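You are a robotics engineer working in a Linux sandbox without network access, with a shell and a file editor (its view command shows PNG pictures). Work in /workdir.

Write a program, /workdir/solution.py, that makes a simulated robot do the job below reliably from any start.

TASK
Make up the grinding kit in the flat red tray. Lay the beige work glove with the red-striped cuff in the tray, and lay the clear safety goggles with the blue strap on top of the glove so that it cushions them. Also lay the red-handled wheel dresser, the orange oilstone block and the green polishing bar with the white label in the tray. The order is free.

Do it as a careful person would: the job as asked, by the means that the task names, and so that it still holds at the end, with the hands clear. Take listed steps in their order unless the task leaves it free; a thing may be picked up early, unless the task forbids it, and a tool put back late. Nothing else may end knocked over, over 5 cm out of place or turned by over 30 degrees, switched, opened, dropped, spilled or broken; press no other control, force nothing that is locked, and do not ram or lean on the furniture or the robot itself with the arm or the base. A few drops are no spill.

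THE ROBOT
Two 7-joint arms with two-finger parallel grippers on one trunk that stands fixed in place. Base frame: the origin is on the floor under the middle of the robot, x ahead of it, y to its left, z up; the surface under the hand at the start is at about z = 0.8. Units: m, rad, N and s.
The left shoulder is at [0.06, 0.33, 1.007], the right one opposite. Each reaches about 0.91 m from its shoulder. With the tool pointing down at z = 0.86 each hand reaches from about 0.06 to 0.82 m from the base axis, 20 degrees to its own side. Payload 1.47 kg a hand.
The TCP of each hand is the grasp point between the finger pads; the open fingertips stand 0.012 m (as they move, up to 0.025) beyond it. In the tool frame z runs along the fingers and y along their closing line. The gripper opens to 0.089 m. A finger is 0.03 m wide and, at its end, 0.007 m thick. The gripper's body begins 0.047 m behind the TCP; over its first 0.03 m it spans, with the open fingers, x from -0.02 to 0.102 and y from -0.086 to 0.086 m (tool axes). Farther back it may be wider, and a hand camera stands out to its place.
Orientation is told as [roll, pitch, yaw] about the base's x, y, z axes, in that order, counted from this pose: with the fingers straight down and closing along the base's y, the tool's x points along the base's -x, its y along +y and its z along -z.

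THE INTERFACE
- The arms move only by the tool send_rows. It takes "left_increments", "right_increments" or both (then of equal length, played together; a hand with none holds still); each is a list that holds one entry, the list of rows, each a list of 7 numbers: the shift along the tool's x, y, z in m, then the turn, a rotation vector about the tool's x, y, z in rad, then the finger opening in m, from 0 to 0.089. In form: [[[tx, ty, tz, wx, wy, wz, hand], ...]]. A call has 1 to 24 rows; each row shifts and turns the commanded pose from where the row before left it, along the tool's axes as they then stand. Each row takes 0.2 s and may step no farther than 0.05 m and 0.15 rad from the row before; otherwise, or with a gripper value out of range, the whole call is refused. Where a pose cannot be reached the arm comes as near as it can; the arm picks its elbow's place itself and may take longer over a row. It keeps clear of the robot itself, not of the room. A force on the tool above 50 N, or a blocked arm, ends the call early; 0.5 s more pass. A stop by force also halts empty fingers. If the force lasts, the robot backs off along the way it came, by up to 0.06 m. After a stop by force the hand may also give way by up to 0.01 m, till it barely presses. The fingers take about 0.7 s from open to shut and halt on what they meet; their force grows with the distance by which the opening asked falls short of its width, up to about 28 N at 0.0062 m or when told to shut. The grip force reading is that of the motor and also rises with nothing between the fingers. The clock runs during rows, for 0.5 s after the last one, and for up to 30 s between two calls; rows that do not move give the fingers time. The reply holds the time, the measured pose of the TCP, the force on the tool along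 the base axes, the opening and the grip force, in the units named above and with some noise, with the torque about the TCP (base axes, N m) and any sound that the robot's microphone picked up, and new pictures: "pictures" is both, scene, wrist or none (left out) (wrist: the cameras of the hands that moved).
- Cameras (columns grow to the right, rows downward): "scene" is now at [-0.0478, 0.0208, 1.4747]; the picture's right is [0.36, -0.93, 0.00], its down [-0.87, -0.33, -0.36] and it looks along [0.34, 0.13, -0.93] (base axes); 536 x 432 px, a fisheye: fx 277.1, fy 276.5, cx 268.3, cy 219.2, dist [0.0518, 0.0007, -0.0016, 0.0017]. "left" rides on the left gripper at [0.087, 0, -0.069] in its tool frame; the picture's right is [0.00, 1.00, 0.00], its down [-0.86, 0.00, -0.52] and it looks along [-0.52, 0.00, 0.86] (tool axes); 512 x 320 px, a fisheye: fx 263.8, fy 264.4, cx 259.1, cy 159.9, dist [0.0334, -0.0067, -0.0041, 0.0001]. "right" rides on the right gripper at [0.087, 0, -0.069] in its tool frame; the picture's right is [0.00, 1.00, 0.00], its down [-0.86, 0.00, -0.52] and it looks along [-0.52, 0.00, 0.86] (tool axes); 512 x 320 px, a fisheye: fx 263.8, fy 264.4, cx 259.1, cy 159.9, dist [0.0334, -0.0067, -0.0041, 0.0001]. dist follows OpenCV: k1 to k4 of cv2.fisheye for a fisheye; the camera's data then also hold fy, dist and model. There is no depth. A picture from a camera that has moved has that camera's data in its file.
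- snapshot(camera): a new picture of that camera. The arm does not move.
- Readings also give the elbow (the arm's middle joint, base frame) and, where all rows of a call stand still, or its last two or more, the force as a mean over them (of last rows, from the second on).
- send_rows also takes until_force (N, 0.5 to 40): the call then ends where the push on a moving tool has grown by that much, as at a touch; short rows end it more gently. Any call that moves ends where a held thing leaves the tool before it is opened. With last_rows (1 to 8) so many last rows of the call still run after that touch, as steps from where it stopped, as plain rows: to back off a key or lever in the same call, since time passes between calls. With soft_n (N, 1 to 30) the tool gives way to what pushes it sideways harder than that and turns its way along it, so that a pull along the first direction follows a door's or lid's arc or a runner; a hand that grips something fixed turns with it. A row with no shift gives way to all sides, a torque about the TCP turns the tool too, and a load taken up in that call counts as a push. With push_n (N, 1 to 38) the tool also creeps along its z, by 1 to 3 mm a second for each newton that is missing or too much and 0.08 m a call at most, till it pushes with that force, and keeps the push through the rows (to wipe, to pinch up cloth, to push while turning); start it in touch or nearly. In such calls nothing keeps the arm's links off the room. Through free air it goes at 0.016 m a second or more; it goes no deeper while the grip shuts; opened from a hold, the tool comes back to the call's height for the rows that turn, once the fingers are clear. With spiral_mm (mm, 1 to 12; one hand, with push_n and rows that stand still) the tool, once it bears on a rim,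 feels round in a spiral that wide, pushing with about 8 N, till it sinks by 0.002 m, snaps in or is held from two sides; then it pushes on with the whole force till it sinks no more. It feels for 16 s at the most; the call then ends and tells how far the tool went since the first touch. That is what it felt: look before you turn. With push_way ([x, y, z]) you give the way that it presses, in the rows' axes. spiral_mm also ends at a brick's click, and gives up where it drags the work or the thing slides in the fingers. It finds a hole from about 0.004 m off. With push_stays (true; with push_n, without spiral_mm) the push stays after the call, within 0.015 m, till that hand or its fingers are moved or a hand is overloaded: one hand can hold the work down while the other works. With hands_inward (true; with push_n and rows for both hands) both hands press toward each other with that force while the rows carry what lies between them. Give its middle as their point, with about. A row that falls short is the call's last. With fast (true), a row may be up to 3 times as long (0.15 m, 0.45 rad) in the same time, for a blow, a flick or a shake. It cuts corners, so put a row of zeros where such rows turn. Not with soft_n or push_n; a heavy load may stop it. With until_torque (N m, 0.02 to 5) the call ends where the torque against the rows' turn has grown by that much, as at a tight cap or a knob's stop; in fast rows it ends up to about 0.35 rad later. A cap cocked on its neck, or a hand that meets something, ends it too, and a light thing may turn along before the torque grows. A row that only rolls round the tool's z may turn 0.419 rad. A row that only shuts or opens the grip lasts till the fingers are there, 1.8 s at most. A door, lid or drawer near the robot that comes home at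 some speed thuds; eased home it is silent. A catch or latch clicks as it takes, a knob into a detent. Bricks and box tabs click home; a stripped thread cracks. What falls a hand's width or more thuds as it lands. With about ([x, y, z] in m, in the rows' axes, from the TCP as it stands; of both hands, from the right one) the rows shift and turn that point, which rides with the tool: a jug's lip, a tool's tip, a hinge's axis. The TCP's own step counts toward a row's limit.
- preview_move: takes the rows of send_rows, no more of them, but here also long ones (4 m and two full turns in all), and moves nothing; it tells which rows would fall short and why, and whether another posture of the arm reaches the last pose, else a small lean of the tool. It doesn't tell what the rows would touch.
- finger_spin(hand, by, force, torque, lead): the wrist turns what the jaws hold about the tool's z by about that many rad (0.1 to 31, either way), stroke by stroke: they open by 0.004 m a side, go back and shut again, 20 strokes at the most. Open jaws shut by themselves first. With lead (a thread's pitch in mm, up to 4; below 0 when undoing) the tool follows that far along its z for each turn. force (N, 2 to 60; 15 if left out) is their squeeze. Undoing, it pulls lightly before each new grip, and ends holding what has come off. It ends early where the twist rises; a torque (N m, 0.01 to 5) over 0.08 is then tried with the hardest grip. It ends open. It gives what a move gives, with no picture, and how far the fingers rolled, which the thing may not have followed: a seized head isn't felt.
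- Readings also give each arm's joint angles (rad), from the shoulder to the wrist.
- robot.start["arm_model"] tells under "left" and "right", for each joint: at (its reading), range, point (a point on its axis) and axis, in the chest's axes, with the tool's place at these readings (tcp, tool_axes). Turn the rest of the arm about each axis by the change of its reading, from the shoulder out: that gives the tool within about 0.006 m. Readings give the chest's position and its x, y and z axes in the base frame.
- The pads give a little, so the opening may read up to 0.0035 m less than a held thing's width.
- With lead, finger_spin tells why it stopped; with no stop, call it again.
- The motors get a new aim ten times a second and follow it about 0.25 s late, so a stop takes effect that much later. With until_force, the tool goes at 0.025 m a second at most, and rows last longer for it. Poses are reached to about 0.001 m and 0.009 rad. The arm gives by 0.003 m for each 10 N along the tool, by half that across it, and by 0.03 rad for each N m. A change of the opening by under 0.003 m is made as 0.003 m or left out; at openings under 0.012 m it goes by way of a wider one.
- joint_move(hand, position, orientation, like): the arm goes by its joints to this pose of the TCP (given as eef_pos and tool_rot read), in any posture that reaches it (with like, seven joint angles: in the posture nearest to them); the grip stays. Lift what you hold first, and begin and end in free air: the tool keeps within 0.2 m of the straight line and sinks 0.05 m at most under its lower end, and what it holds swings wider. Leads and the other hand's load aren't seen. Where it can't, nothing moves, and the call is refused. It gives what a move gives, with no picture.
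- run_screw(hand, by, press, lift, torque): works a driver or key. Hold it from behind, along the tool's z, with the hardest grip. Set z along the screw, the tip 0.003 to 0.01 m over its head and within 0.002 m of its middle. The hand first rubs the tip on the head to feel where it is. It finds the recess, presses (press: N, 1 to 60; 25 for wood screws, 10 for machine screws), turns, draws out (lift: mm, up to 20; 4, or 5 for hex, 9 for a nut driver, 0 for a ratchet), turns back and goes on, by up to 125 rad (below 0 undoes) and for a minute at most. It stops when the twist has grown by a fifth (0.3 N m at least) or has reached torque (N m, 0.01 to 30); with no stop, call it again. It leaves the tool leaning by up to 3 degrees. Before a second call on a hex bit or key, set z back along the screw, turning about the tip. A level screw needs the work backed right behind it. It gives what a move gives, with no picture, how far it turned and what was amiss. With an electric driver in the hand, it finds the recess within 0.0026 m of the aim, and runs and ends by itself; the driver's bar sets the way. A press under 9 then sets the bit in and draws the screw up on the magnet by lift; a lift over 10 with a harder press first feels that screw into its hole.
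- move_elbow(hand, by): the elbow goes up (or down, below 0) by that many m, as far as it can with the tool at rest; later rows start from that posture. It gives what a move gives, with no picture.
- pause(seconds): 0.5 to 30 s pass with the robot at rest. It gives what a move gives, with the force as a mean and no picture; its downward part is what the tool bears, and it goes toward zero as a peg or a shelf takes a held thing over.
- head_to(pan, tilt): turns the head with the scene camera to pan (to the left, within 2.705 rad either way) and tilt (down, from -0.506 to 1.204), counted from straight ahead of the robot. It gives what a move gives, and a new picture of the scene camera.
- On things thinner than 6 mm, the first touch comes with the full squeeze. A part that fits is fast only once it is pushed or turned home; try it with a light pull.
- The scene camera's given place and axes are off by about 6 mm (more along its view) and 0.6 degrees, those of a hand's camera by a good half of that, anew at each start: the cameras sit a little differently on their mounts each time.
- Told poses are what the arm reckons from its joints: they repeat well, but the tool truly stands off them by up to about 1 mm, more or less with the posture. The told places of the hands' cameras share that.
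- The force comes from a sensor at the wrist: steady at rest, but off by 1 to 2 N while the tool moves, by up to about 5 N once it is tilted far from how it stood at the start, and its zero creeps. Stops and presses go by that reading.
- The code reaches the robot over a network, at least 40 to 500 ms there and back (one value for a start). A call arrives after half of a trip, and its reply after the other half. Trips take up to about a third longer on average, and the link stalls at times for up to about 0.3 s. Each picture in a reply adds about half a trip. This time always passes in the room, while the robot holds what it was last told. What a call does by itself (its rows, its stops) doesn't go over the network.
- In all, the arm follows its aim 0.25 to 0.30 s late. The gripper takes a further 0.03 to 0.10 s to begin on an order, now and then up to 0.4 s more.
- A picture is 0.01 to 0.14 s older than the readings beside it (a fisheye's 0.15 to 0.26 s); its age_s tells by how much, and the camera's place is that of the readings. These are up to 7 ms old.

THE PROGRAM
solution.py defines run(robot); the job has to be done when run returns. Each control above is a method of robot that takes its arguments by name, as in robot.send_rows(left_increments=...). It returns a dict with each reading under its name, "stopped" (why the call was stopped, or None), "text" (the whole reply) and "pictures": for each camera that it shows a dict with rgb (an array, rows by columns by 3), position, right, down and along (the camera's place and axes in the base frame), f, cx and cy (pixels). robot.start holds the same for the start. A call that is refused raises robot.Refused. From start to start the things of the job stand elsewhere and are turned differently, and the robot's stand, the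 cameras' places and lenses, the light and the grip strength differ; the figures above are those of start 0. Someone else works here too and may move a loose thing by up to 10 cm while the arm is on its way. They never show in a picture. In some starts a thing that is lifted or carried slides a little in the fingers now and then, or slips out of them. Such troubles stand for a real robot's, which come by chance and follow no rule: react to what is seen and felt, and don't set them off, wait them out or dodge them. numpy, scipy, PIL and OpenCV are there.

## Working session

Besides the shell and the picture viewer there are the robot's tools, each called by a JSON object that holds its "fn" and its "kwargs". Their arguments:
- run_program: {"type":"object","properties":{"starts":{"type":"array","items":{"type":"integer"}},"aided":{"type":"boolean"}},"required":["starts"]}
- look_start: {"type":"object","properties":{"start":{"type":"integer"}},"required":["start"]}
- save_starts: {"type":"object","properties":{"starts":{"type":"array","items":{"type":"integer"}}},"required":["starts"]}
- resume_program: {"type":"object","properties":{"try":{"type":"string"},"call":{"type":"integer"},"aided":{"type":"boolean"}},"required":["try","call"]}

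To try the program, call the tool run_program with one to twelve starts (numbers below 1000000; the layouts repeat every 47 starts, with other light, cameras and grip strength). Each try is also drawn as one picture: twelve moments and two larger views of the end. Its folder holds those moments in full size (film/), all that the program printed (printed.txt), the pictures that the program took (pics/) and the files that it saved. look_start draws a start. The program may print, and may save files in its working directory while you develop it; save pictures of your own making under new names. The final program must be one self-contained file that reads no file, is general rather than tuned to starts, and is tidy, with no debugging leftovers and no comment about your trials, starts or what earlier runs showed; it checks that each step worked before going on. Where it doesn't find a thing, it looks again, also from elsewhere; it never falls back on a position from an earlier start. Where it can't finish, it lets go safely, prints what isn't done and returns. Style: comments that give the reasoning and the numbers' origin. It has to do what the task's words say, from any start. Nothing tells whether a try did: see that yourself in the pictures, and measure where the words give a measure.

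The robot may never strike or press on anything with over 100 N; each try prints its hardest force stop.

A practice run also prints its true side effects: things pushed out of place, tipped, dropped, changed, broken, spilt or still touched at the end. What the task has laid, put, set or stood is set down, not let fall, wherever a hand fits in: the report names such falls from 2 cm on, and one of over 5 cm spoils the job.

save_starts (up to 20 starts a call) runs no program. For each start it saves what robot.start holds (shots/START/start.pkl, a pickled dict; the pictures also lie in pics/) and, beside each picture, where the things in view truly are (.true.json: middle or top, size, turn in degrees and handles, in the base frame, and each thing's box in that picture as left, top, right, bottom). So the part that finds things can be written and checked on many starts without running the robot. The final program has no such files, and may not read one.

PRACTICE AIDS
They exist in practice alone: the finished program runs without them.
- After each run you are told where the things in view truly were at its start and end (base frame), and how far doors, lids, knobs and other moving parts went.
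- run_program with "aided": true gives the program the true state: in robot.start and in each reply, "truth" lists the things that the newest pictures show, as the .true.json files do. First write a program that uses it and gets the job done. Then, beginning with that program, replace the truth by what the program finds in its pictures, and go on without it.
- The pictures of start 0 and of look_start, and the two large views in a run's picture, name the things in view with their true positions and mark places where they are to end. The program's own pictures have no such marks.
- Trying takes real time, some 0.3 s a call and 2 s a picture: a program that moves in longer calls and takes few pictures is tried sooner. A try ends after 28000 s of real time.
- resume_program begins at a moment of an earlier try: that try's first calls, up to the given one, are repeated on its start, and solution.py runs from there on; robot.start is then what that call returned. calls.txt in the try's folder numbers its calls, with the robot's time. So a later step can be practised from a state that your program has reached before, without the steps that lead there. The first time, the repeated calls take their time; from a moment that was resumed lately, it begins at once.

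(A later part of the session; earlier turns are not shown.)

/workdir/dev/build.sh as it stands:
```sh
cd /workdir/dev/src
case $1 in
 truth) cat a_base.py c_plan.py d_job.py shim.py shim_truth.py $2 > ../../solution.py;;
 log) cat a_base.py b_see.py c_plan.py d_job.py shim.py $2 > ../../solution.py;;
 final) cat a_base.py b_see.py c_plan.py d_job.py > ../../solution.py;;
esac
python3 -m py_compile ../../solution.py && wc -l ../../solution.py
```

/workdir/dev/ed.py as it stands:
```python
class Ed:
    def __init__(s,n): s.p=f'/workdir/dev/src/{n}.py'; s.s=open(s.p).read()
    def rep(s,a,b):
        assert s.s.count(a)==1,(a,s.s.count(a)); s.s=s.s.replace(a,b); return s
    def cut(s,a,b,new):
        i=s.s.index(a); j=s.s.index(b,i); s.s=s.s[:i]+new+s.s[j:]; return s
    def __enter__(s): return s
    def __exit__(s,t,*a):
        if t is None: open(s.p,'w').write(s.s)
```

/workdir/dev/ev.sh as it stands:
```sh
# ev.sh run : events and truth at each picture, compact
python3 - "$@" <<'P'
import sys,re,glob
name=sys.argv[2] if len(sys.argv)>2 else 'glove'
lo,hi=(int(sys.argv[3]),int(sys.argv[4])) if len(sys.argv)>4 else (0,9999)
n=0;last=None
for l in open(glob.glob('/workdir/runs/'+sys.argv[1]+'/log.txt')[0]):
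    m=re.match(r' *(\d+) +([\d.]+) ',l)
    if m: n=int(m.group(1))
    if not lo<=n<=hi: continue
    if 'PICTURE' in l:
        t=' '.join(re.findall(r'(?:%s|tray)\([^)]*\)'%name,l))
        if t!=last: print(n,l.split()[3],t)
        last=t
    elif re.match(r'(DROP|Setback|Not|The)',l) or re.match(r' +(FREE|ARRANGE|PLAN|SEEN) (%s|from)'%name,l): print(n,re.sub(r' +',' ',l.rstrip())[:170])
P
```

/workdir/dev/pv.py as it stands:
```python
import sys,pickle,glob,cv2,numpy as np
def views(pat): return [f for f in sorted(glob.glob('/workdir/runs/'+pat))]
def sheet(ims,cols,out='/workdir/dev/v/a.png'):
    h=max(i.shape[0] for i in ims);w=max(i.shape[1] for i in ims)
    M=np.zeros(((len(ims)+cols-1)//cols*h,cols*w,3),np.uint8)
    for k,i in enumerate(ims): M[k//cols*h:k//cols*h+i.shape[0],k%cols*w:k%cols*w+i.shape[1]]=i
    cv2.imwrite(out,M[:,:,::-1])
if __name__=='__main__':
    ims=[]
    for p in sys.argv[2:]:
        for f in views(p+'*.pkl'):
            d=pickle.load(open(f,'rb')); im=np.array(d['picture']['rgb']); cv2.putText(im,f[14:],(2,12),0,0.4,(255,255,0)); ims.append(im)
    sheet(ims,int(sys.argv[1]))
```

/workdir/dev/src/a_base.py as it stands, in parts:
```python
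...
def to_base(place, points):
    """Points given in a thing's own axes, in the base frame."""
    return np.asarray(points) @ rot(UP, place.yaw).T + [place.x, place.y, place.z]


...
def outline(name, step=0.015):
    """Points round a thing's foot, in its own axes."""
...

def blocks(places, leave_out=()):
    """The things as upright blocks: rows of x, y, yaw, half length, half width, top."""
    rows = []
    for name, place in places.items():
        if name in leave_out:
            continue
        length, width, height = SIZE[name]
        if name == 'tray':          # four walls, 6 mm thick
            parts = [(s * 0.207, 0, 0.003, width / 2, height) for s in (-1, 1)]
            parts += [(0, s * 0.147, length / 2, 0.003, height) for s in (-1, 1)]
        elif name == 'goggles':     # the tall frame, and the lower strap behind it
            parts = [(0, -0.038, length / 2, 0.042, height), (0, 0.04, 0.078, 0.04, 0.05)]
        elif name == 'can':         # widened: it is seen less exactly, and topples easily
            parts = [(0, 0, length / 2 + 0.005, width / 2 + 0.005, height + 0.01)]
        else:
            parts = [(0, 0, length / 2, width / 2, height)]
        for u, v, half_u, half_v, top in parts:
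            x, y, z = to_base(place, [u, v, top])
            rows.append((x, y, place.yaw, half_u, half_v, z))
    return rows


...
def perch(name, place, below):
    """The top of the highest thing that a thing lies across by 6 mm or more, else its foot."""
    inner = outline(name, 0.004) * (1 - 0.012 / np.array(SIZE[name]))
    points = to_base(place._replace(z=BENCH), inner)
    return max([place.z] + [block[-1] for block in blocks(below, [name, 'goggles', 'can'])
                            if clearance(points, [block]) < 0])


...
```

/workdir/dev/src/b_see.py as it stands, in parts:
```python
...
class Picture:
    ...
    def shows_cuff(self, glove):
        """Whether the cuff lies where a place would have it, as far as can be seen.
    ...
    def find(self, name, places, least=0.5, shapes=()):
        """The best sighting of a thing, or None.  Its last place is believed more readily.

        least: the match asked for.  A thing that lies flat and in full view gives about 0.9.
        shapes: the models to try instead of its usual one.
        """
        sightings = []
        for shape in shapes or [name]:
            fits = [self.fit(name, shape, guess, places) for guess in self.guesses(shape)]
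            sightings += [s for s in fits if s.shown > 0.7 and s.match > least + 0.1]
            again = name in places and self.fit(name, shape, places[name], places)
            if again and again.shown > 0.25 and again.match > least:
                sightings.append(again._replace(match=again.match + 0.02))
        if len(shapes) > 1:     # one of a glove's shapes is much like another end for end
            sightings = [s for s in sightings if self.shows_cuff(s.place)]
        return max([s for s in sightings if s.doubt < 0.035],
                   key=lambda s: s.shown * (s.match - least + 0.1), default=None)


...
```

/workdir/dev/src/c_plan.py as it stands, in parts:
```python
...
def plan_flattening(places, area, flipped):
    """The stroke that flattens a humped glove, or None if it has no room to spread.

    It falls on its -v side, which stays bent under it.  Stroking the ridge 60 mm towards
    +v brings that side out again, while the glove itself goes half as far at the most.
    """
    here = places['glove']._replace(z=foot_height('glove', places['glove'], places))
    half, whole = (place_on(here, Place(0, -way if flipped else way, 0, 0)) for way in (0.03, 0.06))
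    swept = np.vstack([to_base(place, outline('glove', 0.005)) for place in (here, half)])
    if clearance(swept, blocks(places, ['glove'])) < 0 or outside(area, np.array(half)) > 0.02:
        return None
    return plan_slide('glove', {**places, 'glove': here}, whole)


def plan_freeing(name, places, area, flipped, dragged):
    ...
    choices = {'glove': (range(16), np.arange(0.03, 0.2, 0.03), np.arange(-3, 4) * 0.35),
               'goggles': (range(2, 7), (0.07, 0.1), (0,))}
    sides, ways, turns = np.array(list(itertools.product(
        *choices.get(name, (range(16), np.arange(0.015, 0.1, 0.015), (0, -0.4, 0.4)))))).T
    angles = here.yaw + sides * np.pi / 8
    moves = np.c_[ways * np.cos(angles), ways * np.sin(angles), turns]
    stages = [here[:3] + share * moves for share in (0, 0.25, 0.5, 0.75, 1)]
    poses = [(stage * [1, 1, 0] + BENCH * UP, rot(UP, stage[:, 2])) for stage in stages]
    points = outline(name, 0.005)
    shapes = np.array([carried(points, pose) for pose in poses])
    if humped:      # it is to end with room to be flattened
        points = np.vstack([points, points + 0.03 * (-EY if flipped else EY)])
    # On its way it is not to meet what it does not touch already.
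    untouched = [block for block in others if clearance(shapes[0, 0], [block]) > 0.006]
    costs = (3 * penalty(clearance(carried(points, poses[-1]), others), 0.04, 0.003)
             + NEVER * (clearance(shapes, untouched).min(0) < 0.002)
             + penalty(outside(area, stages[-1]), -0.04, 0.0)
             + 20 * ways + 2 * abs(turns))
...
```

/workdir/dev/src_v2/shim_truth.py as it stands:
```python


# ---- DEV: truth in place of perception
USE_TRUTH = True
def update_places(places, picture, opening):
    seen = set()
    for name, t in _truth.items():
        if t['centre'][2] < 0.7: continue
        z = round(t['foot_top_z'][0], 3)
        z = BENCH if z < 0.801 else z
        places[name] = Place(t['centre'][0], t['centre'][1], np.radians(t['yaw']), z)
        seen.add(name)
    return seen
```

```bash
cd /workdir; bash dev/ev.sh 038_start11 glove 38 100 | cut -c1-170; ls runs/038_start11/view_0[4-9]*; ls runs/038_start16/view_0[4-7]*
```

```text
41 DROP [0.5 0.16 0.98] ([0.59, 0.226], -161.0, 6, 0.867)
41 Setback: .
41  PLAN glove NONE [0.504 0.16 0. 0.8 ]
45 left glove(0.582 0.227 -162 z0.794-0.870 t4) tray(0.742 -0.030 179 z0.800-0.825 t0)
45  SEEN glove:flip 0.591 0.215 -149 z0.800 shown 1.00 match 0.49 doubt 5 moved 259
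48  SEEN glove 0.588 0.215 -165 z0.800 shown 1.00 match 0.66 doubt 5 moved 20
48  PLAN glove NONE [ 0.588 0.215 -2.887 0.832]
51  FREE glove [ 0.589 0.214 -2.895 0.832] ('left', np.float64(34.8), array([ 0.661, 0.268, -2.545, 0.8 ]), array([ 0.05 , -0.035, 0.045])) (1.1s)
55  PLAN glove NONE [ 0.661 0.268 -2.545 0.8 ]
58 left glove(0.634 0.247 -145 z0.790-0.894 t36) tray(0.742 -0.030 179 z0.800-0.825 t0)
58  SEEN glove 0.634 0.251 -145 z0.800 shown 0.88 match 0.65 doubt 4 moved 33
58  PLAN glove NONE [ 0.634 0.251 -2.526 0.832]
61  FREE glove [ 0.634 0.252 -2.518 0.832] ('left', np.float64(31.1), array([ 0.649, 0.277, -2.168, 0.8 ]), array([-0.08 , -0.035, 0.045])) (3.0s)
66  PLAN glove NONE [ 0.649 0.277 -2.168 0.8 ]
69 left glove(0.629 0.259 -142 z0.798-0.861 t34) tray(0.742 -0.030 179 z0.800-0.825 t0)
69  SEEN glove 0.628 0.256 -143 z0.800 shown 0.88 match 0.93 doubt 4 moved 49
69  PLAN glove NONE [ 0.628 0.256 -2.489 0.8 ]
72  FREE glove [ 0.628 0.256 -2.496 0.8 ] ('left', np.float64(25.1), array([ 0.657, 0.263, -2.496, 0.8 ]), array([-0.08 , 0. , 0.045])) (3.3s)
77  PLAN glove NONE [ 0.657 0.263 -2.496 0.8 ]
81 left glove(0.639 0.264 -143 z0.799-0.862 t28) tray(0.742 -0.030 179 z0.800-0.825 t0)
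81  SEEN glove 0.639 0.260 -143 z0.800 shown 0.97 match 0.87 doubt 4 moved 18
81  PLAN glove NONE [ 0.639 0.26 -2.498 0.8 ]
84  FREE glove [ 0.64 0.26 -2.498 0.8 ] ('left', np.float64(24.6), array([ 0.669, 0.267, -2.498, 0.8 ]), array([-0.045, -0.035, 0.045])) (3.6s)
88  PLAN glove NONE [ 0.669 0.267 -2.498 0.8 ]
91 left glove(0.646 0.263 -146 z0.800-0.865 t39) tray(0.742 -0.030 179 z0.800-0.825 t0)
91  SEEN glove 0.645 0.258 -148 z0.800 shown 0.95 match 0.74 doubt 4 moved 30
91  PLAN glove NONE [ 0.645 0.258 -2.575 0.8 ]
94  FREE glove [ 0.645 0.259 -2.565 0.8 ] ('left', np.float64(24.9), array([ 0.674, 0.264, -2.565, 0.8 ]), array([-0.077, 0.001, 0.047])) (6.6s)
98  PLAN glove NONE [ 0.674 0.264 -2.565 0.8 ]
runs/038_start11/view_045_left.pkl
runs/038_start11/view_048_left.pkl
runs/038_start11/view_051_left.pkl
runs/038_start11/view_058_left.pkl
runs/038_start11/view_061_left.pkl
runs/038_start11/view_069_left.pkl
runs/038_start11/view_072_left.pkl
runs/038_start11/view_081_left.pkl
runs/038_start11/view_084_left.pkl
runs/038_start11/view_091_left.pkl
runs/038_start11/view_094_left.pkl
runs/038_start16/view_043_left.pkl
runs/038_start16/view_046_left.pkl
runs/038_start16/view_049_left.pkl
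runs/038_start16/view_053_scene.pkl
runs/038_start16/view_056_scene.pkl
runs/038_start16/view_059_scene.pkl
runs/038_start16/view_062_scene.pkl
runs/038_start16/view_065_scene.pkl
runs/038_start16/view_068_scene.pkl
runs/038_start16/view_071_scene.pkl
runs/038_start16/view_074_scene.pkl
```

```bash
cd /workdir; python3 dev/pv.py 2 038_start11/view_051 038_start11/view_072 038_start16/view_049 038_start14/view_075; sed -n '/FREE glove/,+14p' runs/038_start16/log.txt | head -16 | cut -c1-150
```

```text
    FREE glove [0.552 0.095 2.062 0.825] ('left', np.float64(9.9), array([ 0.623, -0.037,  3.112,  0.802]), array([-0.075, -0.005,  0.049])) (3.6s)
 50  109.7 l reach<travel<slide           n14  p [0.5922, 0.0306, 0.9183] r [0.0, 0.31, 1.28] F [-0.1, 0.1, 0.0] w 0.0697 q [-2.2, -0.6, 2.4, 1.5, 0.8
 51  113.1 l lower<slide<free             n15 u3.0 p [0.5925, 0.0318, 0.8599] r [-0.0, 0.3, 1.27] F [0.4, -0.7, 0.9] w 0.0697 q [-2.2, -0.7, 2.4, 1.6,
 53  114.2 PICTURE scene overview<slide<free glove(0.553 0.097 119 z0.799-0.873 t17) tray(0.658 -0.057 174 z0.800-0.825 t0) goggles(0.786 0.561 8 z0.7
 54  117.1 l press_along<slide<free       n10 p6 p [0.6065, 0.0221, 0.8569] r [0.0, 0.3, 1.42] F [-2.8, 1.2, 4.7] w 0.0705 q [-2.2, -0.7, 2.4, 1.5, 0.
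 56  118.2 PICTURE scene overview<slide<free glove(0.555 0.090 122 z0.798-0.873 t19) tray(0.658 -0.057 174 z0.800-0.825 t0) goggles(0.786 0.561 8 z0.7
 57  121.2 l press_along<slide<free       n10 p6 p [0.6226, 0.0133, 0.8559] r [0.0, 0.3, 1.58] F [-3.1, 2.2, 5.4] w 0.0707 q [-2.2, -0.8, 2.4, 1.5, 0.
 59  122.3 PICTURE scene overview<slide<free glove(0.559 0.081 125 z0.798-0.871 t18) tray(0.658 -0.057 174 z0.800-0.825 t0) goggles(0.786 0.561 8 z0.7
 60  125.3 l press_along<slide<free       n10 p6 p [0.6378, 0.0047, 0.8557] r [0.0, 0.3, 1.73] F [-2.6, 2.4, 4.9] w 0.0707 q [-2.1, -0.8, 2.4, 1.5, 0.
 62  126.4 PICTURE scene overview<slide<free glove(0.563 0.072 127 z0.798-0.868 t16) tray(0.659 -0.057 174 z0.800-0.825 t0) goggles(0.786 0.561 8 z0.7
 63  129.6 l press_along<slide<free       n10 p6 p [0.6534, -0.0055, 0.8552] r [0.0, 0.3, 1.88] F [-3.2, 2.6, 5.5] w 0.0712 q [-2.1, -0.9, 2.3, 1.4, 1
 65  130.7 PICTURE scene overview<slide<free glove(0.568 0.064 127 z0.798-0.865 t13) tray(0.659 -0.058 174 z0.800-0.825 t0) goggles(0.786 0.561 8 z0.7
 66  133.6 l press_along<slide<free       n10 p6 p [0.6678, -0.0159, 0.855] r [-0.0, 0.3, 2.03] F [-2.3, 1.9, 6.9] w 0.0705 q [-2.1, -0.9, 2.3, 1.3, 1
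 68  134.7 PICTURE scene overview<slide<free glove(0.573 0.060 126 z0.798-0.863 t9) tray(0.661 -0.059 174 z0.800-0.825 t0) goggles(0.786 0.561 8 z0.79
 69  137.7 l press_along<slide<free       n10 p6 p [0.6826, -0.0251, 0.8518] r [0.0, 0.3, 2.17] F [-2.0, 0.9, 4.3] w 0.0699 q [-2.1, -1.0, 2.3, 1.3, 1
    FREE glove [0.58  0.051 2.219 0.832] ('left', np.float64(6.4), array([ 0.635, -0.021,  2.919,  0.802]), array([-0.04 , -0.005,  0.049])) (6.3s)
```

View /workdir/dev/v/a.png

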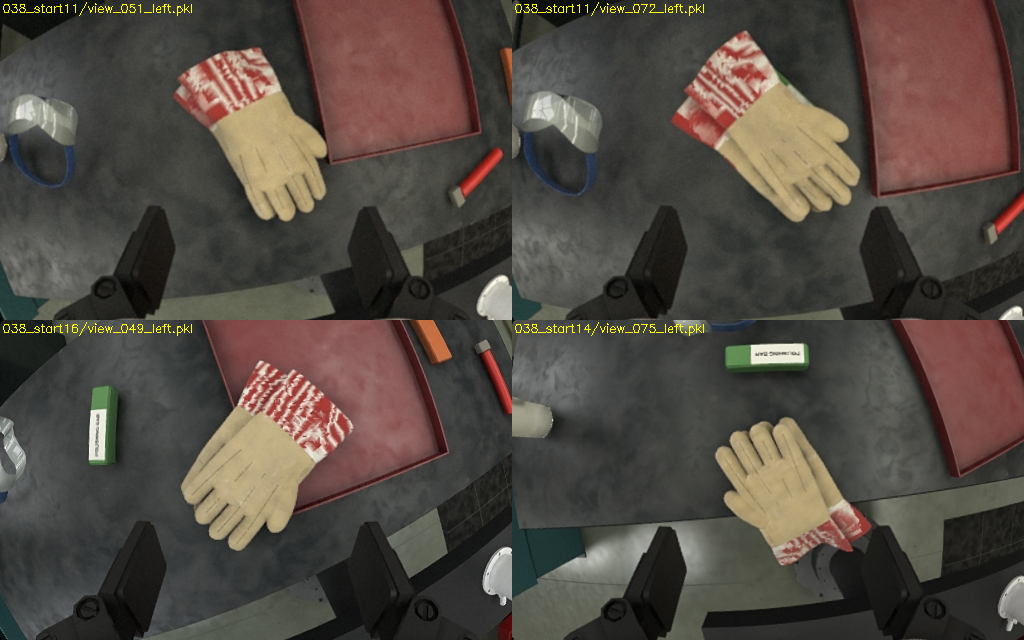

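```bash
cd /workdir/dev; python3 - <<'E'
from ed import Ed
with Ed('a_base') as e:
    e.rep('''def blocks(places, leave_out=()):''','''def cover(name, step):
    """Points that tell what a thing lies on.  The glove may hide a tool under its middle."""
    scales = (1, 0.6, 0.2) if name == 'glove' else (1,)
    return np.vstack([scale * outline(name, step / scale) for scale in scales])


def blocks(places, leave_out=()):''')
    e.rep("inner = outline(name, 0.004) *","inner = cover(name, 0.004) *")
with Ed('c_plan') as e:
    e.rep("    points = outline(name, 0.005)\n","    points = cover(name, 0.005)\n")
    e.rep("swept = np.vstack([to_base(place, outline('glove', 0.005))","swept = np.vstack([to_base(place, cover('glove', 0.005))")
with Ed('b_see') as e:
    e.rep('''        if len(shapes) > 1:     # one of a glove's shapes is much like another end for end
            sightings = [s for s in sightings if self.shows_cuff(s.place)]''','''        if len(shapes) > 1:     # a fair match may be another of the glove's shapes, end for end
            sightings = [s for s in sightings if s.match > 0.85 or self.shows_cuff(s.place)]''')
E
cat x16.py; bash build.sh log ../x16.py
```

```text
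# practice only: let things fall on purpose over the rim or over other things, to test the recovery
_carry0=Job.carry
def _carry(self,name,hand,goal,load,gripped):
    rng=self.__dict__.setdefault('rng',np.random.default_rng(int(abs(np.sum(self.robot.start['pictures']['scene']['rgb'].astype(int))))+SEED))
    n=self.__dict__.setdefault('drops',dict(DROPS))
    if n.get(name,0)>0:
        n[name]-=1
        ob=blocks(self.places,[name]); first=self.pose(hand)
        way,_=route(hand,first,goal,self.width(hand),ob,load,self.area)
        fine=[]
        for a,b in zip([first]+way,way): fine+=list(zip(*between(a,b,np.arange(1,5)/4)))
        at=lambda p:load@rot(UP,heading(p[1][:,0])-heading(first[1][:,0])).T+p[0]
        gaps=np.array([clearance(at(p)*[1,1,0]+BENCH*UP,ob) for p in fine])
        w=np.where(gaps<0.012,1.0,0.03); k=rng.choice(len(fine),p=w/w.sum())
        self.follow(hand,fine[3:k:4]+[fine[k]],step=0.032)
        self.set_fingers(hand,min(WIDEST,self.width(hand)+0.012 if name!='glove' else 0.06)); self.call('pause',seconds=0.5)
        t=[t for t in self.readings.get('truth') or [] if _NM.get(t['name'])==name]
        print('DROP',name,np.round(self.pose(hand)[0],3),t and (t[0]['centre'],t[0]['yaw'],t[0]['tilt'],t[0]['foot_top_z']))
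        self.places[name]=Place(*self.pose(hand)[0][:2],0,BENCH)
        raise Setback(f'the {name} was let fall')
    return _carry0(self,name,hand,goal,load,gripped)
Job.carry=_carry
SEED=0; DROPS=dict(glove=2,bar=1,stone=1,dresser=1,goggles=1); ATTEMPTS=10
1662 ../../solution.py
```

```bash
cd /workdir/dev; sed -i 's/^SEED=0; DROPS=.*/SEED=1; DROPS=dict(glove=0,bar=1,stone=1,dresser=1,goggles=1)/' x16.py; sed -i "s/raise Setback(f'the {name} was let fall')/raise Setback('.')/" x16.py; bash build.sh log ../x16.py
```

```text
1662 ../../solution.py
```

{"fn": "run_program", "kwargs": {"starts": [0,1,2,5,6,8,9,10,12,13,17,19], "aided": true}}

```text
start 0: the program ran to its end; ended at 1173 s after 552 calls; force stops 0; side effects: none; picture: runs/039_start0/film.png
truly, at the start (base frame, m): work gloves middle [0.363, 0.539, 0.813], turned -88.0 degrees; tray top [0.49, 0.048, 0.802], turned 150.0 degrees; safety goggles middle [0.667, 0.585, 0.837], turned -85.0 degrees; wheel dresser middle [0.37, -0.283, 0.812], turned -146.0 degrees; oilstone middle [0.736, -0.239, 0.81], turned 0.0 degrees; polishing bar middle [0.616, 0.376, 0.815], turned -163.0 degrees; red tray middle [0.49, 0.048, 0.812], turned 150.0 degrees; spindle oil aerosol can middle [0.6, 0.83, 0.92], turned 60.0 degrees
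truly, at the end (base frame, m): work gloves middle [0.496, -0.03, 0.83], turned -64.0 degrees; tray top [0.498, 0.029, 0.802], turned 151.0 degrees; safety goggles middle [0.667, 0.585, 0.837], turned -85.0 degrees; wheel dresser middle [0.509, -0.077, 0.867], turned 179.0 degrees; oilstone middle [0.652, -0.016, 0.813], turned 60.0 degrees; polishing bar middle [0.394, 0.161, 0.82], turned -119.0 degrees
Setback: the glove slipped out of the fingers
Setback: the glove slipped out of the fingers
Setback: the glove slipped out of the fingers
DROP bar [0.612 0.338 0.877] ([0.651, 0.411, 0.817], -163.0, 90, [0.8, 0.835])
DROP stone [ 0.694 -0.138  0.894] ([0.7, -0.134, 0.824], -11.0, 13, [0.8, 0.849])
DROP dresser [ 0.485 -0.082  0.892] ([0.509, -0.077, 0.867], 178.0, 22, [0.828, 0.907])
Setback: there is no way to grip or to slide the dresser
Setback: there is no way to grip or to slide the dresser
Setback: there is no way to grip or to slide the dresser
Setback: there is no way to grip or to slide the dresser
Setback: there is no way to grip or to slide the dresser
Setback: there is no way to grip or to slide the dresser
Setback: there is no way to grip or to slide the dresser
Setback: there is no way to grip or to slide the dresser
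Setback: there is no way to grip or to slide the dresser
Setback: there is no way to grip or to slide the dresser
Setback: there is no way to grip or to slide the dresser
Not done: glove, dresser, goggles

start 1: the program ran to its end; ended at 471 s after 216 calls; force stops 0; side effects: none; picture: runs/039_start1/film.png
truly, at the start (base frame, m): work gloves middle [0.457, 0.437, 0.813], turned 53.0 degrees; tray top [0.676, -0.052, 0.802], turned 10.0 degrees; safety goggles middle [0.768, 0.412, 0.837], turned 74.0 degrees; wheel dresser middle [0.532, -0.34, 0.812], turned 11.0 degrees; oilstone middle [0.772, -0.309, 0.81], turned 173.0 degrees; polishing bar middle [0.685, 0.196, 0.815], turned -26.0 degrees; red tray middle [0.676, -0.052, 0.812], turned 10.0 degrees
truly, at the end (base frame, m): work gloves middle [0.711, 0.0, 0.816], turned -172.0 degrees; tray top [0.676, -0.052, 0.802], turned 10.0 degrees; safety goggles middle [0.715, 0.001, 0.866], turned -83.0 degrees; wheel dresser middle [0.588, -0.162, 0.815], turned 10.0 degrees; oilstone middle [0.74, -0.135, 0.813], turned -170.0 degrees; polishing bar middle [0.527, -0.036, 0.818], turned -81.0 degrees
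DROP bar [0.57  0.034 0.873] ([0.568, 0.035, 0.843], -67.0, 3, [0.825, 0.861])
DROP stone [ 0.742 -0.163  0.875] ([0.745, -0.163, 0.813], -173.0, 0, [0.803, 0.823])
DROP dresser [ 0.541 -0.34   0.873] ([0.528, -0.344, 0.812], 12.0, 3, [0.8, 0.824])
DROP goggles [0.772 0.274 0.916] ([0.773, 0.371, 0.837], 36.0, 1, [0.799, 0.876])
The kit is made up.

start 2: the program ran to its end; ended at 425 s after 210 calls; force stops 0; side effects: none; picture: runs/039_start2/film.png
truly, at the start (base frame, m): work gloves middle [0.503, 0.3, 0.813], turned 50.0 degrees; tray top [0.623, -0.16, 0.802], turned -90.0 degrees; safety goggles middle [0.797, 0.354, 0.837], turned -8.0 degrees; wheel dresser middle [0.425, -0.455, 0.812], turned 175.0 degrees; oilstone middle [0.842, -0.445, 0.81], turned 103.0 degrees; polishing bar middle [0.725, 0.148, 0.815], turned 84.0 degrees; red tray middle [0.623, -0.16, 0.812], turned -90.0 degrees
truly, at the end (base frame, m): work gloves middle [0.684, -0.107, 0.816], turned 81.0 degrees; tray top [0.623, -0.16, 0.802], turned -90.0 degrees; safety goggles middle [0.695, -0.139, 0.866], turned -8.0 degrees; wheel dresser middle [0.668, -0.306, 0.815], turned 180.0 degrees; oilstone middle [0.535, -0.281, 0.813], turned 91.0 degrees; polishing bar middle [0.528, -0.119, 0.818], turned 88.0 degrees
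DROP bar [ 0.567 -0.012  0.876] ([0.567, -0.014, 0.829], 91.0, 11, [0.803, 0.855])
DROP stone [ 0.675 -0.347  0.878] ([0.68, -0.354, 0.831], 107.0, 17, [0.803, 0.86])
DROP dresser [ 0.622 -0.322  0.874] ([0.633, -0.327, 0.815], 178.0, 15, [0.799, 0.831])
DROP goggles [0.707 0.005 0.91 ] ([0.736, 0.054, 0.858], -28.0, 10, [0.806, 0.911])
The kit is made up.

start 5: the program ran to its end; ended at 799 s after 410 calls; force stops 0; side effects: safety goggles was let fall 4 cm into its place; picture: runs/039_start5/film.png
truly, at the start (base frame, m): work gloves middle [0.463, 0.413, 0.813], turned -74.0 degrees; tray top [0.688, -0.1, 0.802], turned -88.0 degrees; safety goggles middle [0.814, 0.489, 0.837], turned -146.0 degrees; wheel dresser middle [0.634, -0.362, 0.812], turned 13.0 degrees; oilstone middle [0.758, -0.37, 0.81], turned 90.0 degrees; polishing bar middle [0.764, 0.196, 0.815], turned 115.0 degrees; red tray middle [0.688, -0.1, 0.812], turned -88.0 degrees
truly, at the end (base frame, m): work gloves middle [0.726, -0.047, 0.816], turned 91.0 degrees; tray top [0.688, -0.101, 0.802], turned -88.0 degrees; safety goggles middle [0.744, 0.131, 0.879], turned -174.0 degrees; wheel dresser middle [0.721, -0.241, 0.818], turned 3.0 degrees; oilstone middle [0.6, -0.221, 0.813], turned 93.0 degrees; polishing bar middle [0.593, 0.015, 0.818], turned 92.0 degrees
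DROP bar [0.662 0.093 0.877] ([0.66, 0.092, 0.842], 93.0, 5, [0.821, 0.862])
DROP stone [ 0.756 -0.34   0.874] ([0.757, -0.346, 0.825], 113.0, 14, [0.8, 0.851])
DROP dresser [ 0.698 -0.304  0.876] ([0.686, -0.277, 0.818], 15.0, 90, [0.797, 0.84])
DROP goggles [0.753 0.181 0.911] ([0.76, 0.123, 0.85], -166.0, 12, [0.796, 0.904])
Setback: the fingers did not close on the goggles
Setback: there is no way to grip or to slide the goggles
Setback: the goggles slipped out of the fingers
Setback: cannot find the goggles
Setback: cannot find the goggles
Setback: cannot find the goggles
Setback: cannot find the goggles
Setback: cannot find the goggles
Setback: cannot find the goggles
Setback: cannot find the goggles
Setback: cannot find the goggles
Not done: goggles

start 6: the program ran to its end; ended at 1173 s after 549 calls; force stops 0; side effects: stone tipped; picture: runs/039_start6/film.png
truly, at the start (base frame, m): work gloves middle [0.43, 0.329, 0.813], turned 76.0 degrees; tray top [0.516, -0.146, 0.802], turned 2.0 degrees; safety goggles middle [0.803, 0.307, 0.837], turned 50.0 degrees; wheel dresser middle [0.568, -0.406, 0.812], turned 148.0 degrees; oilstone middle [0.83, -0.21, 0.81], turned -109.0 degrees; polishing bar middle [0.812, 0.076, 0.815], turned 117.0 degrees; red tray middle [0.516, -0.146, 0.812], turned 2.0 degrees
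truly, at the end (base frame, m): work gloves middle [0.478, -0.092, 0.816], turned 0.0 degrees; tray top [0.524, -0.147, 0.802], turned 1.0 degrees; safety goggles middle [0.479, -0.1, 0.866], turned -91.0 degrees; wheel dresser middle [0.619, -0.237, 0.815], turned -179.0 degrees; oilstone middle [0.692, -0.154, 0.823], turned -118.0 degrees; polishing bar middle [0.405, -0.238, 0.82], turned -179.0 degrees
DROP bar [ 0.6   -0.04   0.876] ([0.611, -0.033, 0.82], 160.0, 90, [0.803, 0.838])
DROP stone [ 0.71  -0.166  0.878] ([0.693, -0.15, 0.823], -93.0, 90, [0.803, 0.843])
Setback: the fingers did not close on the stone
Setback: cannot make out the stone from close by
Setback: cannot make out the stone from close by
Setback: the fingers did not close on the stone
Setback: cannot make out the stone from close by
Setback: cannot make out the stone from close by
Setback: cannot make out the stone from close by
Setback: cannot make out the stone from close by
DROP dresser [ 0.552 -0.317  0.874] ([0.549, -0.414, 0.812], 173.0, 15, [0.796, 0.828])
DROP goggles [0.703 0.064 0.915] ([0.758, 0.125, 0.837], -44.0, 1, [0.799, 0.876])
Not done: stone

start 8: the program ran to its end; ended at 431 s after 210 calls; force stops 0; side effects: none; picture: runs/039_start8/film.png
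truly, at the start (base frame, m): work gloves middle [0.475, 0.135, 0.813], turned 156.0 degrees; tray top [0.562, -0.214, 0.802], turned 89.0 degrees; safety goggles middle [0.679, 0.436, 0.837], turned 81.0 degrees; wheel dresser middle [0.325, -0.349, 0.812], turned 99.0 degrees; oilstone middle [0.823, -0.297, 0.81], turned -100.0 degrees; polishing bar middle [0.771, 0.048, 0.815], turned -104.0 degrees; red tray middle [0.562, -0.214, 0.812], turned 89.0 degrees
truly, at the end (base frame, m): work gloves middle [0.529, -0.233, 0.816], turned 86.0 degrees; tray top [0.562, -0.214, 0.802], turned 89.0 degrees; safety goggles middle [0.528, -0.237, 0.866], turned 167.0 degrees; wheel dresser middle [0.652, -0.321, 0.815], turned 90.0 degrees; oilstone middle [0.638, -0.06, 0.813], turned 179.0 degrees; polishing bar middle [0.491, -0.054, 0.82], turned 180.0 degrees
DROP bar [0.737 0.026 0.88 ] ([0.766, 0.011, 0.817], -101.0, 90, [0.8, 0.835])
DROP stone [ 0.684 -0.13   0.878] ([0.691, -0.131, 0.83], -159.0, 16, [0.803, 0.857])
DROP dresser [ 0.389 -0.337  0.875] ([0.378, -0.351, 0.812], 85.0, 3, [0.8, 0.825])
DROP goggles [ 0.583 -0.044  0.913] ([0.567, -0.096, 0.869], 161.0, 10, [0.815, 0.923])
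The kit is made up.

start 9: the program ran to its end; ended at 510 s after 243 calls; force stops 0; side effects: none; picture: runs/039_start9/film.png
truly, at the start (base frame, m): work gloves middle [0.531, 0.381, 0.813], turned 3.0 degrees; tray top [0.766, -0.077, 0.802], turned 9.0 degrees; safety goggles middle [0.777, 0.593, 0.837], turned -179.0 degrees; wheel dresser middle [0.461, -0.331, 0.812], turned 157.0 degrees; oilstone middle [0.766, -0.355, 0.81], turned -47.0 degrees; polishing bar middle [0.744, 0.265, 0.815], turned -98.0 degrees; red tray middle [0.766, -0.077, 0.812], turned 9.0 degrees
truly, at the end (base frame, m): work gloves middle [0.793, -0.055, 0.816], turned -177.0 degrees; tray top [0.763, -0.095, 0.802], turned 9.0 degrees; safety goggles middle [0.782, -0.064, 0.866], turned 151.0 degrees; wheel dresser middle [0.613, -0.073, 0.815], turned 99.0 degrees; oilstone middle [0.658, -0.178, 0.813], turned 15.0 degrees; polishing bar middle [0.799, -0.182, 0.818], turned -170.0 degrees
DROP bar [0.632 0.003 0.878] ([0.636, 0.0, 0.83], -85.0, 11, [0.803, 0.857])
Setback: the bar slipped out of the fingers
DROP stone [ 0.672 -0.208  0.874] ([0.676, -0.208, 0.813], 1.0, 0, [0.803, 0.823])
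Setback: the stone slipped out of the fingers
DROP dresser [ 0.519 -0.209  0.872] ([0.512, -0.228, 0.812], 117.0, 15, [0.796, 0.828])
DROP goggles [0.794 0.079 0.911] ([0.763, 0.038, 0.862], 158.0, 22, [0.784, 0.939])
The kit is made up.

start 10: the program ran to its end; ended at 1284 s after 532 calls; force stops 0; side effects: tray was pushed out of place; wheel dresser was let fall 5 cm into its place; picture: runs/039_start10/film.png
truly, at the start (base frame, m): work gloves middle [0.539, 0.402, 0.813], turned 94.0 degrees; tray top [0.612, -0.069, 0.802], turned 176.0 degrees; safety goggles middle [0.818, 0.453, 0.837], turned -119.0 degrees; wheel dresser middle [0.604, -0.298, 0.812], turned 170.0 degrees; oilstone middle [0.81, -0.323, 0.81], turned 170.0 degrees; polishing bar middle [0.715, 0.236, 0.815], turned -110.0 degrees; red tray middle [0.612, -0.069, 0.812], turned 176.0 degrees
truly, at the end (base frame, m): work gloves middle [0.529, 0.216, 0.816], turned -170.0 degrees; tray top [0.495, 0.149, 0.802], turned -167.0 degrees; safety goggles middle [0.536, 0.218, 0.866], turned -77.0 degrees; wheel dresser middle [0.632, 0.052, 0.815], turned -171.0 degrees; oilstone middle [0.423, 0.051, 0.813], turned -167.0 degrees; polishing bar middle [0.375, 0.141, 0.82], turned -76.0 degrees
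DROP bar [0.548 0.099 0.874] ([0.552, 0.104, 0.835], -103.0, 19, [0.8, 0.869])
DROP stone [ 0.74  -0.205  0.876] ([0.749, -0.202, 0.813], 177.0, 0, [0.803, 0.823])
DROP dresser [ 0.665 -0.2    0.874] ([0.677, -0.201, 0.815], 174.0, 0, [0.803, 0.827])
Setback: the fingers did not close on the stone
DROP goggles [0.7   0.419 0.91 ] ([0.766, 0.389, 0.837], -106.0, 1, [0.799, 0.876])
The kit is made up.

start 12: the program ran to its end; ended at 630 s after 287 calls; force stops 0; side effects: stone tipped; oilstone was let fall 3 cm into its place; picture: runs/039_start12/film.png
truly, at the start (base frame, m): work gloves middle [0.525, 0.254, 0.813], turned -172.0 degrees; tray top [0.621, -0.088, 0.802], turned 171.0 degrees; safety goggles middle [0.629, 0.574, 0.837], turned 174.0 degrees; wheel dresser middle [0.472, -0.368, 0.812], turned -7.0 degrees; oilstone middle [0.664, -0.41, 0.81], turned -43.0 degrees; polishing bar middle [0.817, 0.239, 0.815], turned -131.0 degrees; red tray middle [0.621, -0.088, 0.812], turned 171.0 degrees
truly, at the end (base frame, m): work gloves middle [0.663, -0.059, 0.816], turned 170.0 degrees; tray top [0.621, -0.087, 0.802], turned 171.0 degrees; safety goggles middle [0.667, -0.046, 0.866], turned 79.0 degrees; wheel dresser middle [0.471, -0.094, 0.815], turned 80.0 degrees; oilstone middle [0.54, -0.248, 0.82], turned -9.0 degrees; polishing bar middle [0.643, -0.18, 0.818], turned 171.0 degrees
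DROP bar [0.621 0.009 0.88 ] ([0.627, 0.005, 0.844], -166.0, 0, [0.829, 0.859])
DROP stone [ 0.545 -0.229  0.873] ([0.54, -0.248, 0.821], -9.0, 41, [0.8, 0.841])
DROP dresser [ 0.475 -0.198  0.874] ([0.473, -0.164, 0.815], 17.0, 3, [0.803, 0.828])
DROP goggles [ 0.718 -0.031  0.917] ([0.664, -0.039, 0.866], 99.0, 1, [0.827, 0.905])
Not done: stone

start 13: the program ran to its end; ended at 442 s after 223 calls; force stops 0; side effects: none; picture: runs/039_start13/film.png
truly, at the start (base frame, m): work gloves middle [0.492, 0.552, 0.813], turned -113.0 degrees; tray top [0.65, -0.026, 0.802], turned -88.0 degrees; safety goggles middle [0.742, 0.511, 0.837], turned 170.0 degrees; wheel dresser middle [0.42, -0.14, 0.812], turned 66.0 degrees; oilstone middle [0.788, -0.339, 0.81], turned 92.0 degrees; polishing bar middle [0.672, 0.267, 0.815], turned 103.0 degrees; red tray middle [0.65, -0.026, 0.812], turned -88.0 degrees
truly, at the end (base frame, m): work gloves middle [0.713, 0.035, 0.816], turned 84.0 degrees; tray top [0.65, -0.025, 0.802], turned -88.0 degrees; safety goggles middle [0.716, 0.026, 0.866], turned 177.0 degrees; wheel dresser middle [0.557, 0.066, 0.815], turned 92.0 degrees; oilstone middle [0.673, -0.17, 0.813], turned -178.0 degrees; polishing bar middle [0.564, -0.157, 0.818], turned 90.0 degrees
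DROP bar [0.584 0.118 0.874] ([0.584, 0.119, 0.829], 94.0, 11, [0.803, 0.855])
Setback: the stone slipped out of the fingers
DROP stone [ 0.731 -0.256  0.875] ([0.732, -0.256, 0.827], 141.0, 19, [0.8, 0.855])
DROP dresser [ 0.493 -0.038  0.874] ([0.433, -0.036, 0.812], 87.0, 168, [0.797, 0.827])
DROP goggles [0.739 0.332 0.91 ] ([0.725, 0.282, 0.837], 169.0, 1, [0.799, 0.876])
The kit is made up.

start 17: the program ran to its end; ended at 517 s after 240 calls; force stops 0; side effects: none; picture: runs/039_start17/film.png
truly, at the start (base frame, m): work gloves middle [0.491, 0.302, 0.813], turned 36.0 degrees; tray top [0.56, -0.081, 0.802], turned 17.0 degrees; safety goggles middle [0.776, 0.507, 0.837], turned -33.0 degrees; wheel dresser middle [0.598, -0.414, 0.812], turned 174.0 degrees; oilstone middle [0.78, -0.387, 0.81], turned 118.0 degrees; polishing bar middle [0.844, 0.273, 0.815], turned -38.0 degrees; red tray middle [0.56, -0.081, 0.812], turned 17.0 degrees
truly, at the end (base frame, m): work gloves middle [0.5, -0.054, 0.816], turned 16.0 degrees; tray top [0.56, -0.081, 0.802], turned 17.0 degrees; safety goggles middle [0.496, -0.052, 0.866], turned -72.0 degrees; wheel dresser middle [0.677, -0.14, 0.818], turned -163.0 degrees; oilstone middle [0.473, -0.202, 0.813], turned -163.0 degrees; polishing bar middle [0.689, -0.005, 0.818], turned -73.0 degrees
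DROP bar [0.767 0.169 0.877] ([0.77, 0.159, 0.815], -26.0, 0, [0.8, 0.83])
DROP stone [ 0.69  -0.181  0.873] ([0.695, -0.16, 0.813], -161.0, 0, [0.803, 0.823])
DROP dresser [ 0.635 -0.238  0.874] ([0.654, -0.237, 0.816], -172.0, 49, [0.791, 0.841])
DROP goggles [ 0.468 -0.026  0.909] ([0.517, -0.005, 0.866], -72.0, 1, [0.828, 0.905])
The kit is made up.

start 19: the program ran to its end; ended at 439 s after 223 calls; force stops 0; side effects: none; picture: runs/039_start19/film.png
truly, at the start (base frame, m): work gloves middle [0.421, 0.365, 0.813], turned 161.0 degrees; tray top [0.528, -0.1, 0.802], turned -88.0 degrees; safety goggles middle [0.714, 0.462, 0.837], turned 57.0 degrees; wheel dresser middle [0.339, -0.343, 0.812], turned -91.0 degrees; oilstone middle [0.74, -0.412, 0.81], turned 171.0 degrees; polishing bar middle [0.742, 0.224, 0.815], turned -41.0 degrees; red tray middle [0.528, -0.1, 0.812], turned -88.0 degrees
truly, at the end (base frame, m): work gloves middle [0.585, -0.057, 0.816], turned -89.0 degrees; tray top [0.528, -0.1, 0.802], turned -88.0 degrees; safety goggles middle [0.576, -0.05, 0.866], turned 3.0 degrees; wheel dresser middle [0.449, -0.216, 0.815], turned -88.0 degrees; oilstone middle [0.562, -0.243, 0.813], turned -178.0 degrees; polishing bar middle [0.436, -0.031, 0.818], turned -87.0 degrees; spindle oil aerosol can middle [0.528, 0.72, 0.92], turned 60.0 degrees
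DROP bar [0.657 0.156 0.876] ([0.675, 0.154, 0.815], -36.0, 0, [0.8, 0.83])
DROP stone [ 0.654 -0.334  0.874] ([0.658, -0.332, 0.81], 178.0, 0, [0.8, 0.82])
Setback: the stone slipped out of the fingers
DROP dresser [ 0.377 -0.305  0.876] ([0.36, -0.29, 0.812], -77.0, 15, [0.796, 0.828])
DROP goggles [ 0.61  -0.017  0.91 ] ([0.603, 0.037, 0.866], 8.0, 0, [0.828, 0.904])
The kit is made up.
```

```bash
cd /workdir; python3 dev/t25.py '039_start0' | cut -c1-130; bash dev/ev.sh 039_start0 glove 36 330 | grep -vE "PLAN|SEEN" | cut -c1-130 | head -60
```

```text
start0/ z0.832 c9 move u 180 v  -0 t  40 at [50  0] tip [95, 88, 77] | t12 88 -> t18 88 real u-4 v-3 t-1 
start0/ z0.832 c18 move u-181 v   0 t  60 at [-78  33] tip [98, 83, 63] | t19 85 -> t18 85 real u0 v1 t0 
start0/ z0.825 c16 move u-180 v  -0 t  20 at [-80  35] tip [64, 55, 51] | t18 72 -> t8 65 real u-1 v-1 t0 
start0/ z0.832 c7 move u-180 v  -0 t   0 at [-80   0] tip [57, 53, 49] | t5 80 -> t15 70 real u-3 v-3 t1 
start0/ z0.832 c5 move u-150 v  -0 t   0 at [-15   0] tip [61, 52, 49] | t14 66 -> t11 71 real u-2 v4 t2 
start0/ z0.832 c2 move u  -0 v  30 t  20 at [-15   0] tip [82, 81, 80] | t6 67 -> t6 67 real u-0 v1 t0 
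start0/ z0.832 c2 move u -20 v  21 t  20 at [-15   0] tip [83, 78] | t20 67 -> t0 29 real u0 v33 t-7 
start0/ z0.802 c2 move u -28 v -12 t  20 at [-15   0] tip [48, 47] | t0 29 -> t0 29 real u-22 v-4 t15 
start0/ z0.832 c3 move u   1 v -30 t  40 at [-15   0] tip [78, 66] | t10 71 -> t21 66 real u9 v-53 t18 
40 Setback: the glove slipped out of the fingers
44 left glove(0.428 0.192 -75 z0.792-0.888 t12) tray(0.490 0.048 150 z0.800-0.825 t0)
54  FREE glove [ 0.429 0.207 -1.231 0.832] ('left', np.float64(8.8), array([ 0.489, 0.037, -0.531, 0.802]), array([0.05 , 0. , 0.0
59 scene glove(0.424 0.195 -76 z0.797-0.888 t18) tray(0.490 0.048 150 z0.800-0.825 t0)
62 scene glove(0.432 0.184 -78 z0.798-0.886 t22) tray(0.490 0.048 150 z0.800-0.825 t0)
65 scene glove(0.431 0.181 -78 z0.796-0.887 t23) tray(0.490 0.048 150 z0.800-0.825 t0)
68 scene glove(0.434 0.162 -77 z0.794-0.889 t25) tray(0.498 0.030 151 z0.800-0.825 t0)
72 left glove(0.441 0.162 -76 z0.796-0.885 t19) tray(0.498 0.030 151 z0.800-0.825 t0)
83  FREE glove [ 0.436 0.173 -1.243 0.832] ('left', np.float64(17.7), array([ 0.378, 0.344, -0.193, 0.8 ]), array([-0.078, 0.033, 
87 scene glove(0.442 0.162 -76 z0.796-0.885 t18) tray(0.498 0.030 151 z0.800-0.825 t0)
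90 scene glove(0.431 0.161 -82 z0.795-0.887 t15) tray(0.498 0.030 151 z0.800-0.825 t0)
93 scene glove(0.454 0.169 -81 z0.800-0.892 t7) tray(0.498 0.030 151 z0.800-0.825 t0)
96 scene glove(0.461 0.178 -78 z0.798-0.870 t15) tray(0.498 0.029 151 z0.800-0.825 t0)
99 scene glove(0.457 0.182 -78 z0.797-0.872 t18) tray(0.498 0.029 151 z0.800-0.825 t0)
119  FREE glove [ 0.455 0.19 -1.364 0.825] ('left', np.float64(15.7), array([ 0.418, 0.366, -1.014, 0.8 ]), array([-0.08 , 0.035, 
123 scene glove(0.456 0.183 -78 z0.799-0.865 t8) tray(0.498 0.029 151 z0.800-0.825 t0)
126 scene glove(0.456 0.210 -64 z0.799-0.876 t17) tray(0.498 0.029 151 z0.800-0.825 t0)
129 scene glove(0.459 0.218 -61 z0.799-0.876 t15) tray(0.498 0.029 151 z0.800-0.825 t0)
132 scene glove(0.460 0.220 -61 z0.798-0.881 t11) tray(0.498 0.029 151 z0.800-0.825 t0)
135 scene glove(0.461 0.227 -65 z0.798-0.881 t4) tray(0.498 0.029 151 z0.800-0.825 t0)
138 scene glove(0.462 0.241 -68 z0.798-0.880 t5) tray(0.498 0.029 151 z0.800-0.825 t0)
151  FREE glove [ 0.453 0.245 -1.172 0.832] ('left', np.float64(7.1), array([ 0.383, 0.411, -1.172, 0.8 ]), array([-0.08 , 0. , 0.
155 scene glove(0.458 0.243 -67 z0.799-0.870 t15) tray(0.498 0.029 151 z0.800-0.825 t0)
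158 scene glove(0.455 0.254 -65 z0.799-0.871 t17) tray(0.498 0.029 151 z0.800-0.825 t0)
161 scene glove(0.457 0.269 -62 z0.798-0.868 t14) tray(0.498 0.029 151 z0.800-0.825 t0)
164 scene glove(0.459 0.271 -63 z0.799-0.870 t16) tray(0.498 0.029 151 z0.800-0.825 t0)
167 scene glove(0.453 0.280 -63 z0.798-0.860 t4) tray(0.498 0.029 151 z0.800-0.825 t0)
170 scene glove(0.451 0.286 -61 z0.799-0.866 t14) tray(0.498 0.029 151 z0.800-0.825 t0)
183  FREE glove [ 0.45 0.288 -1.056 0.832] ('left', np.float64(4.6), array([ 0.376, 0.418, -1.056, 0.8 ]), array([-0.015, 0. , 0.0
187 scene glove(0.453 0.290 -59 z0.799-0.871 t11) tray(0.498 0.029 151 z0.800-0.825 t0)
190 scene glove(0.444 0.317 -56 z0.799-0.868 t6) tray(0.498 0.029 151 z0.800-0.825 t0)
193 scene glove(0.439 0.327 -55 z0.799-0.862 t4) tray(0.498 0.029 151 z0.800-0.825 t0)
196 scene glove(0.432 0.351 -54 z0.797-0.880 t0) tray(0.498 0.029 151 z0.800-0.825 t0)
199 scene glove(0.421 0.369 -54 z0.800-0.829 t0) tray(0.498 0.029 151 z0.800-0.825 t0)
202 scene glove(0.407 0.395 -54 z0.800-0.827 t0) tray(0.498 0.029 151 z0.800-0.825 t0)
206 left glove(0.407 0.395 -54 z0.800-0.826 t0) tray(0.498 0.029 151 z0.800-0.825 t0)
218 Setback: the glove slipped out of the fingers
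226 right glove(0.488 -0.033 -53 z0.792-0.867 t6) tray(0.498 0.029 151 z0.800-0.825 t0)
232  FREE glove [ 0.485 -0.029 -0.93 0.832] ('left', np.float64(1.8), array([ 0.509, -0.011, -0.58 , 0.802]), array([-0.015, 0. , 
238 scene glove(0.489 -0.032 -53 z0.792-0.867 t6) tray(0.498 0.029 151 z0.800-0.825 t0)
241 scene glove(0.501 -0.035 -53 z0.794-0.866 t14) tray(0.498 0.029 151 z0.800-0.825 t0)
244 scene glove(0.506 -0.038 -53 z0.794-0.866 t28) tray(0.498 0.029 151 z0.800-0.825 t0)
249 left glove(0.509 -0.038 -53 z0.794-0.867 t20) tray(0.498 0.029 151 z0.800-0.825 t0)
254  FREE glove [ 0.505 -0.032 -0.882 0.832] ('left', np.float64(1.8), array([ 0.508, -0.003, -0.532, 0.802]), array([-0.015, 0. ,
264 left glove(0.535 -0.017 -60 z0.803-0.829 t0) tray(0.498 0.029 151 z0.800-0.825 t0)
269  FREE glove [ 0.537 -0.016 -1.047 0.802] ('left', np.float64(1.9), array([ 0.513, 0.002, -0.697, 0.802]), array([-0.015, 0. , 
278 left glove(0.520 0.000 -45 z0.803-0.829 t0) tray(0.498 0.029 151 z0.800-0.825 t0)
286 Setback: the glove slipped out of the fingers
294 right glove(0.549 -0.016 -82 z0.792-0.871 t10) tray(0.498 0.029 151 z0.800-0.825 t0)
300  FREE glove [ 0.54 -0.007 -1.455 0.832] ('left', np.float64(3.4), array([ 0.51 , -0.011, -0.755, 0.802]), array([-0.015, 0. , 
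309 left glove(0.497 -0.031 -64 z0.794-0.866 t21) tray(0.498 0.029 151 z0.800-0.825 t0)
325 left glove(0.497 -0.031 -64 z0.794-0.866 t21)
328 left glove(0.497 -0.031 -64 z0.794-0.866 t21) tray(0.498 0.029 151 z0.800-0.825 t0)
```

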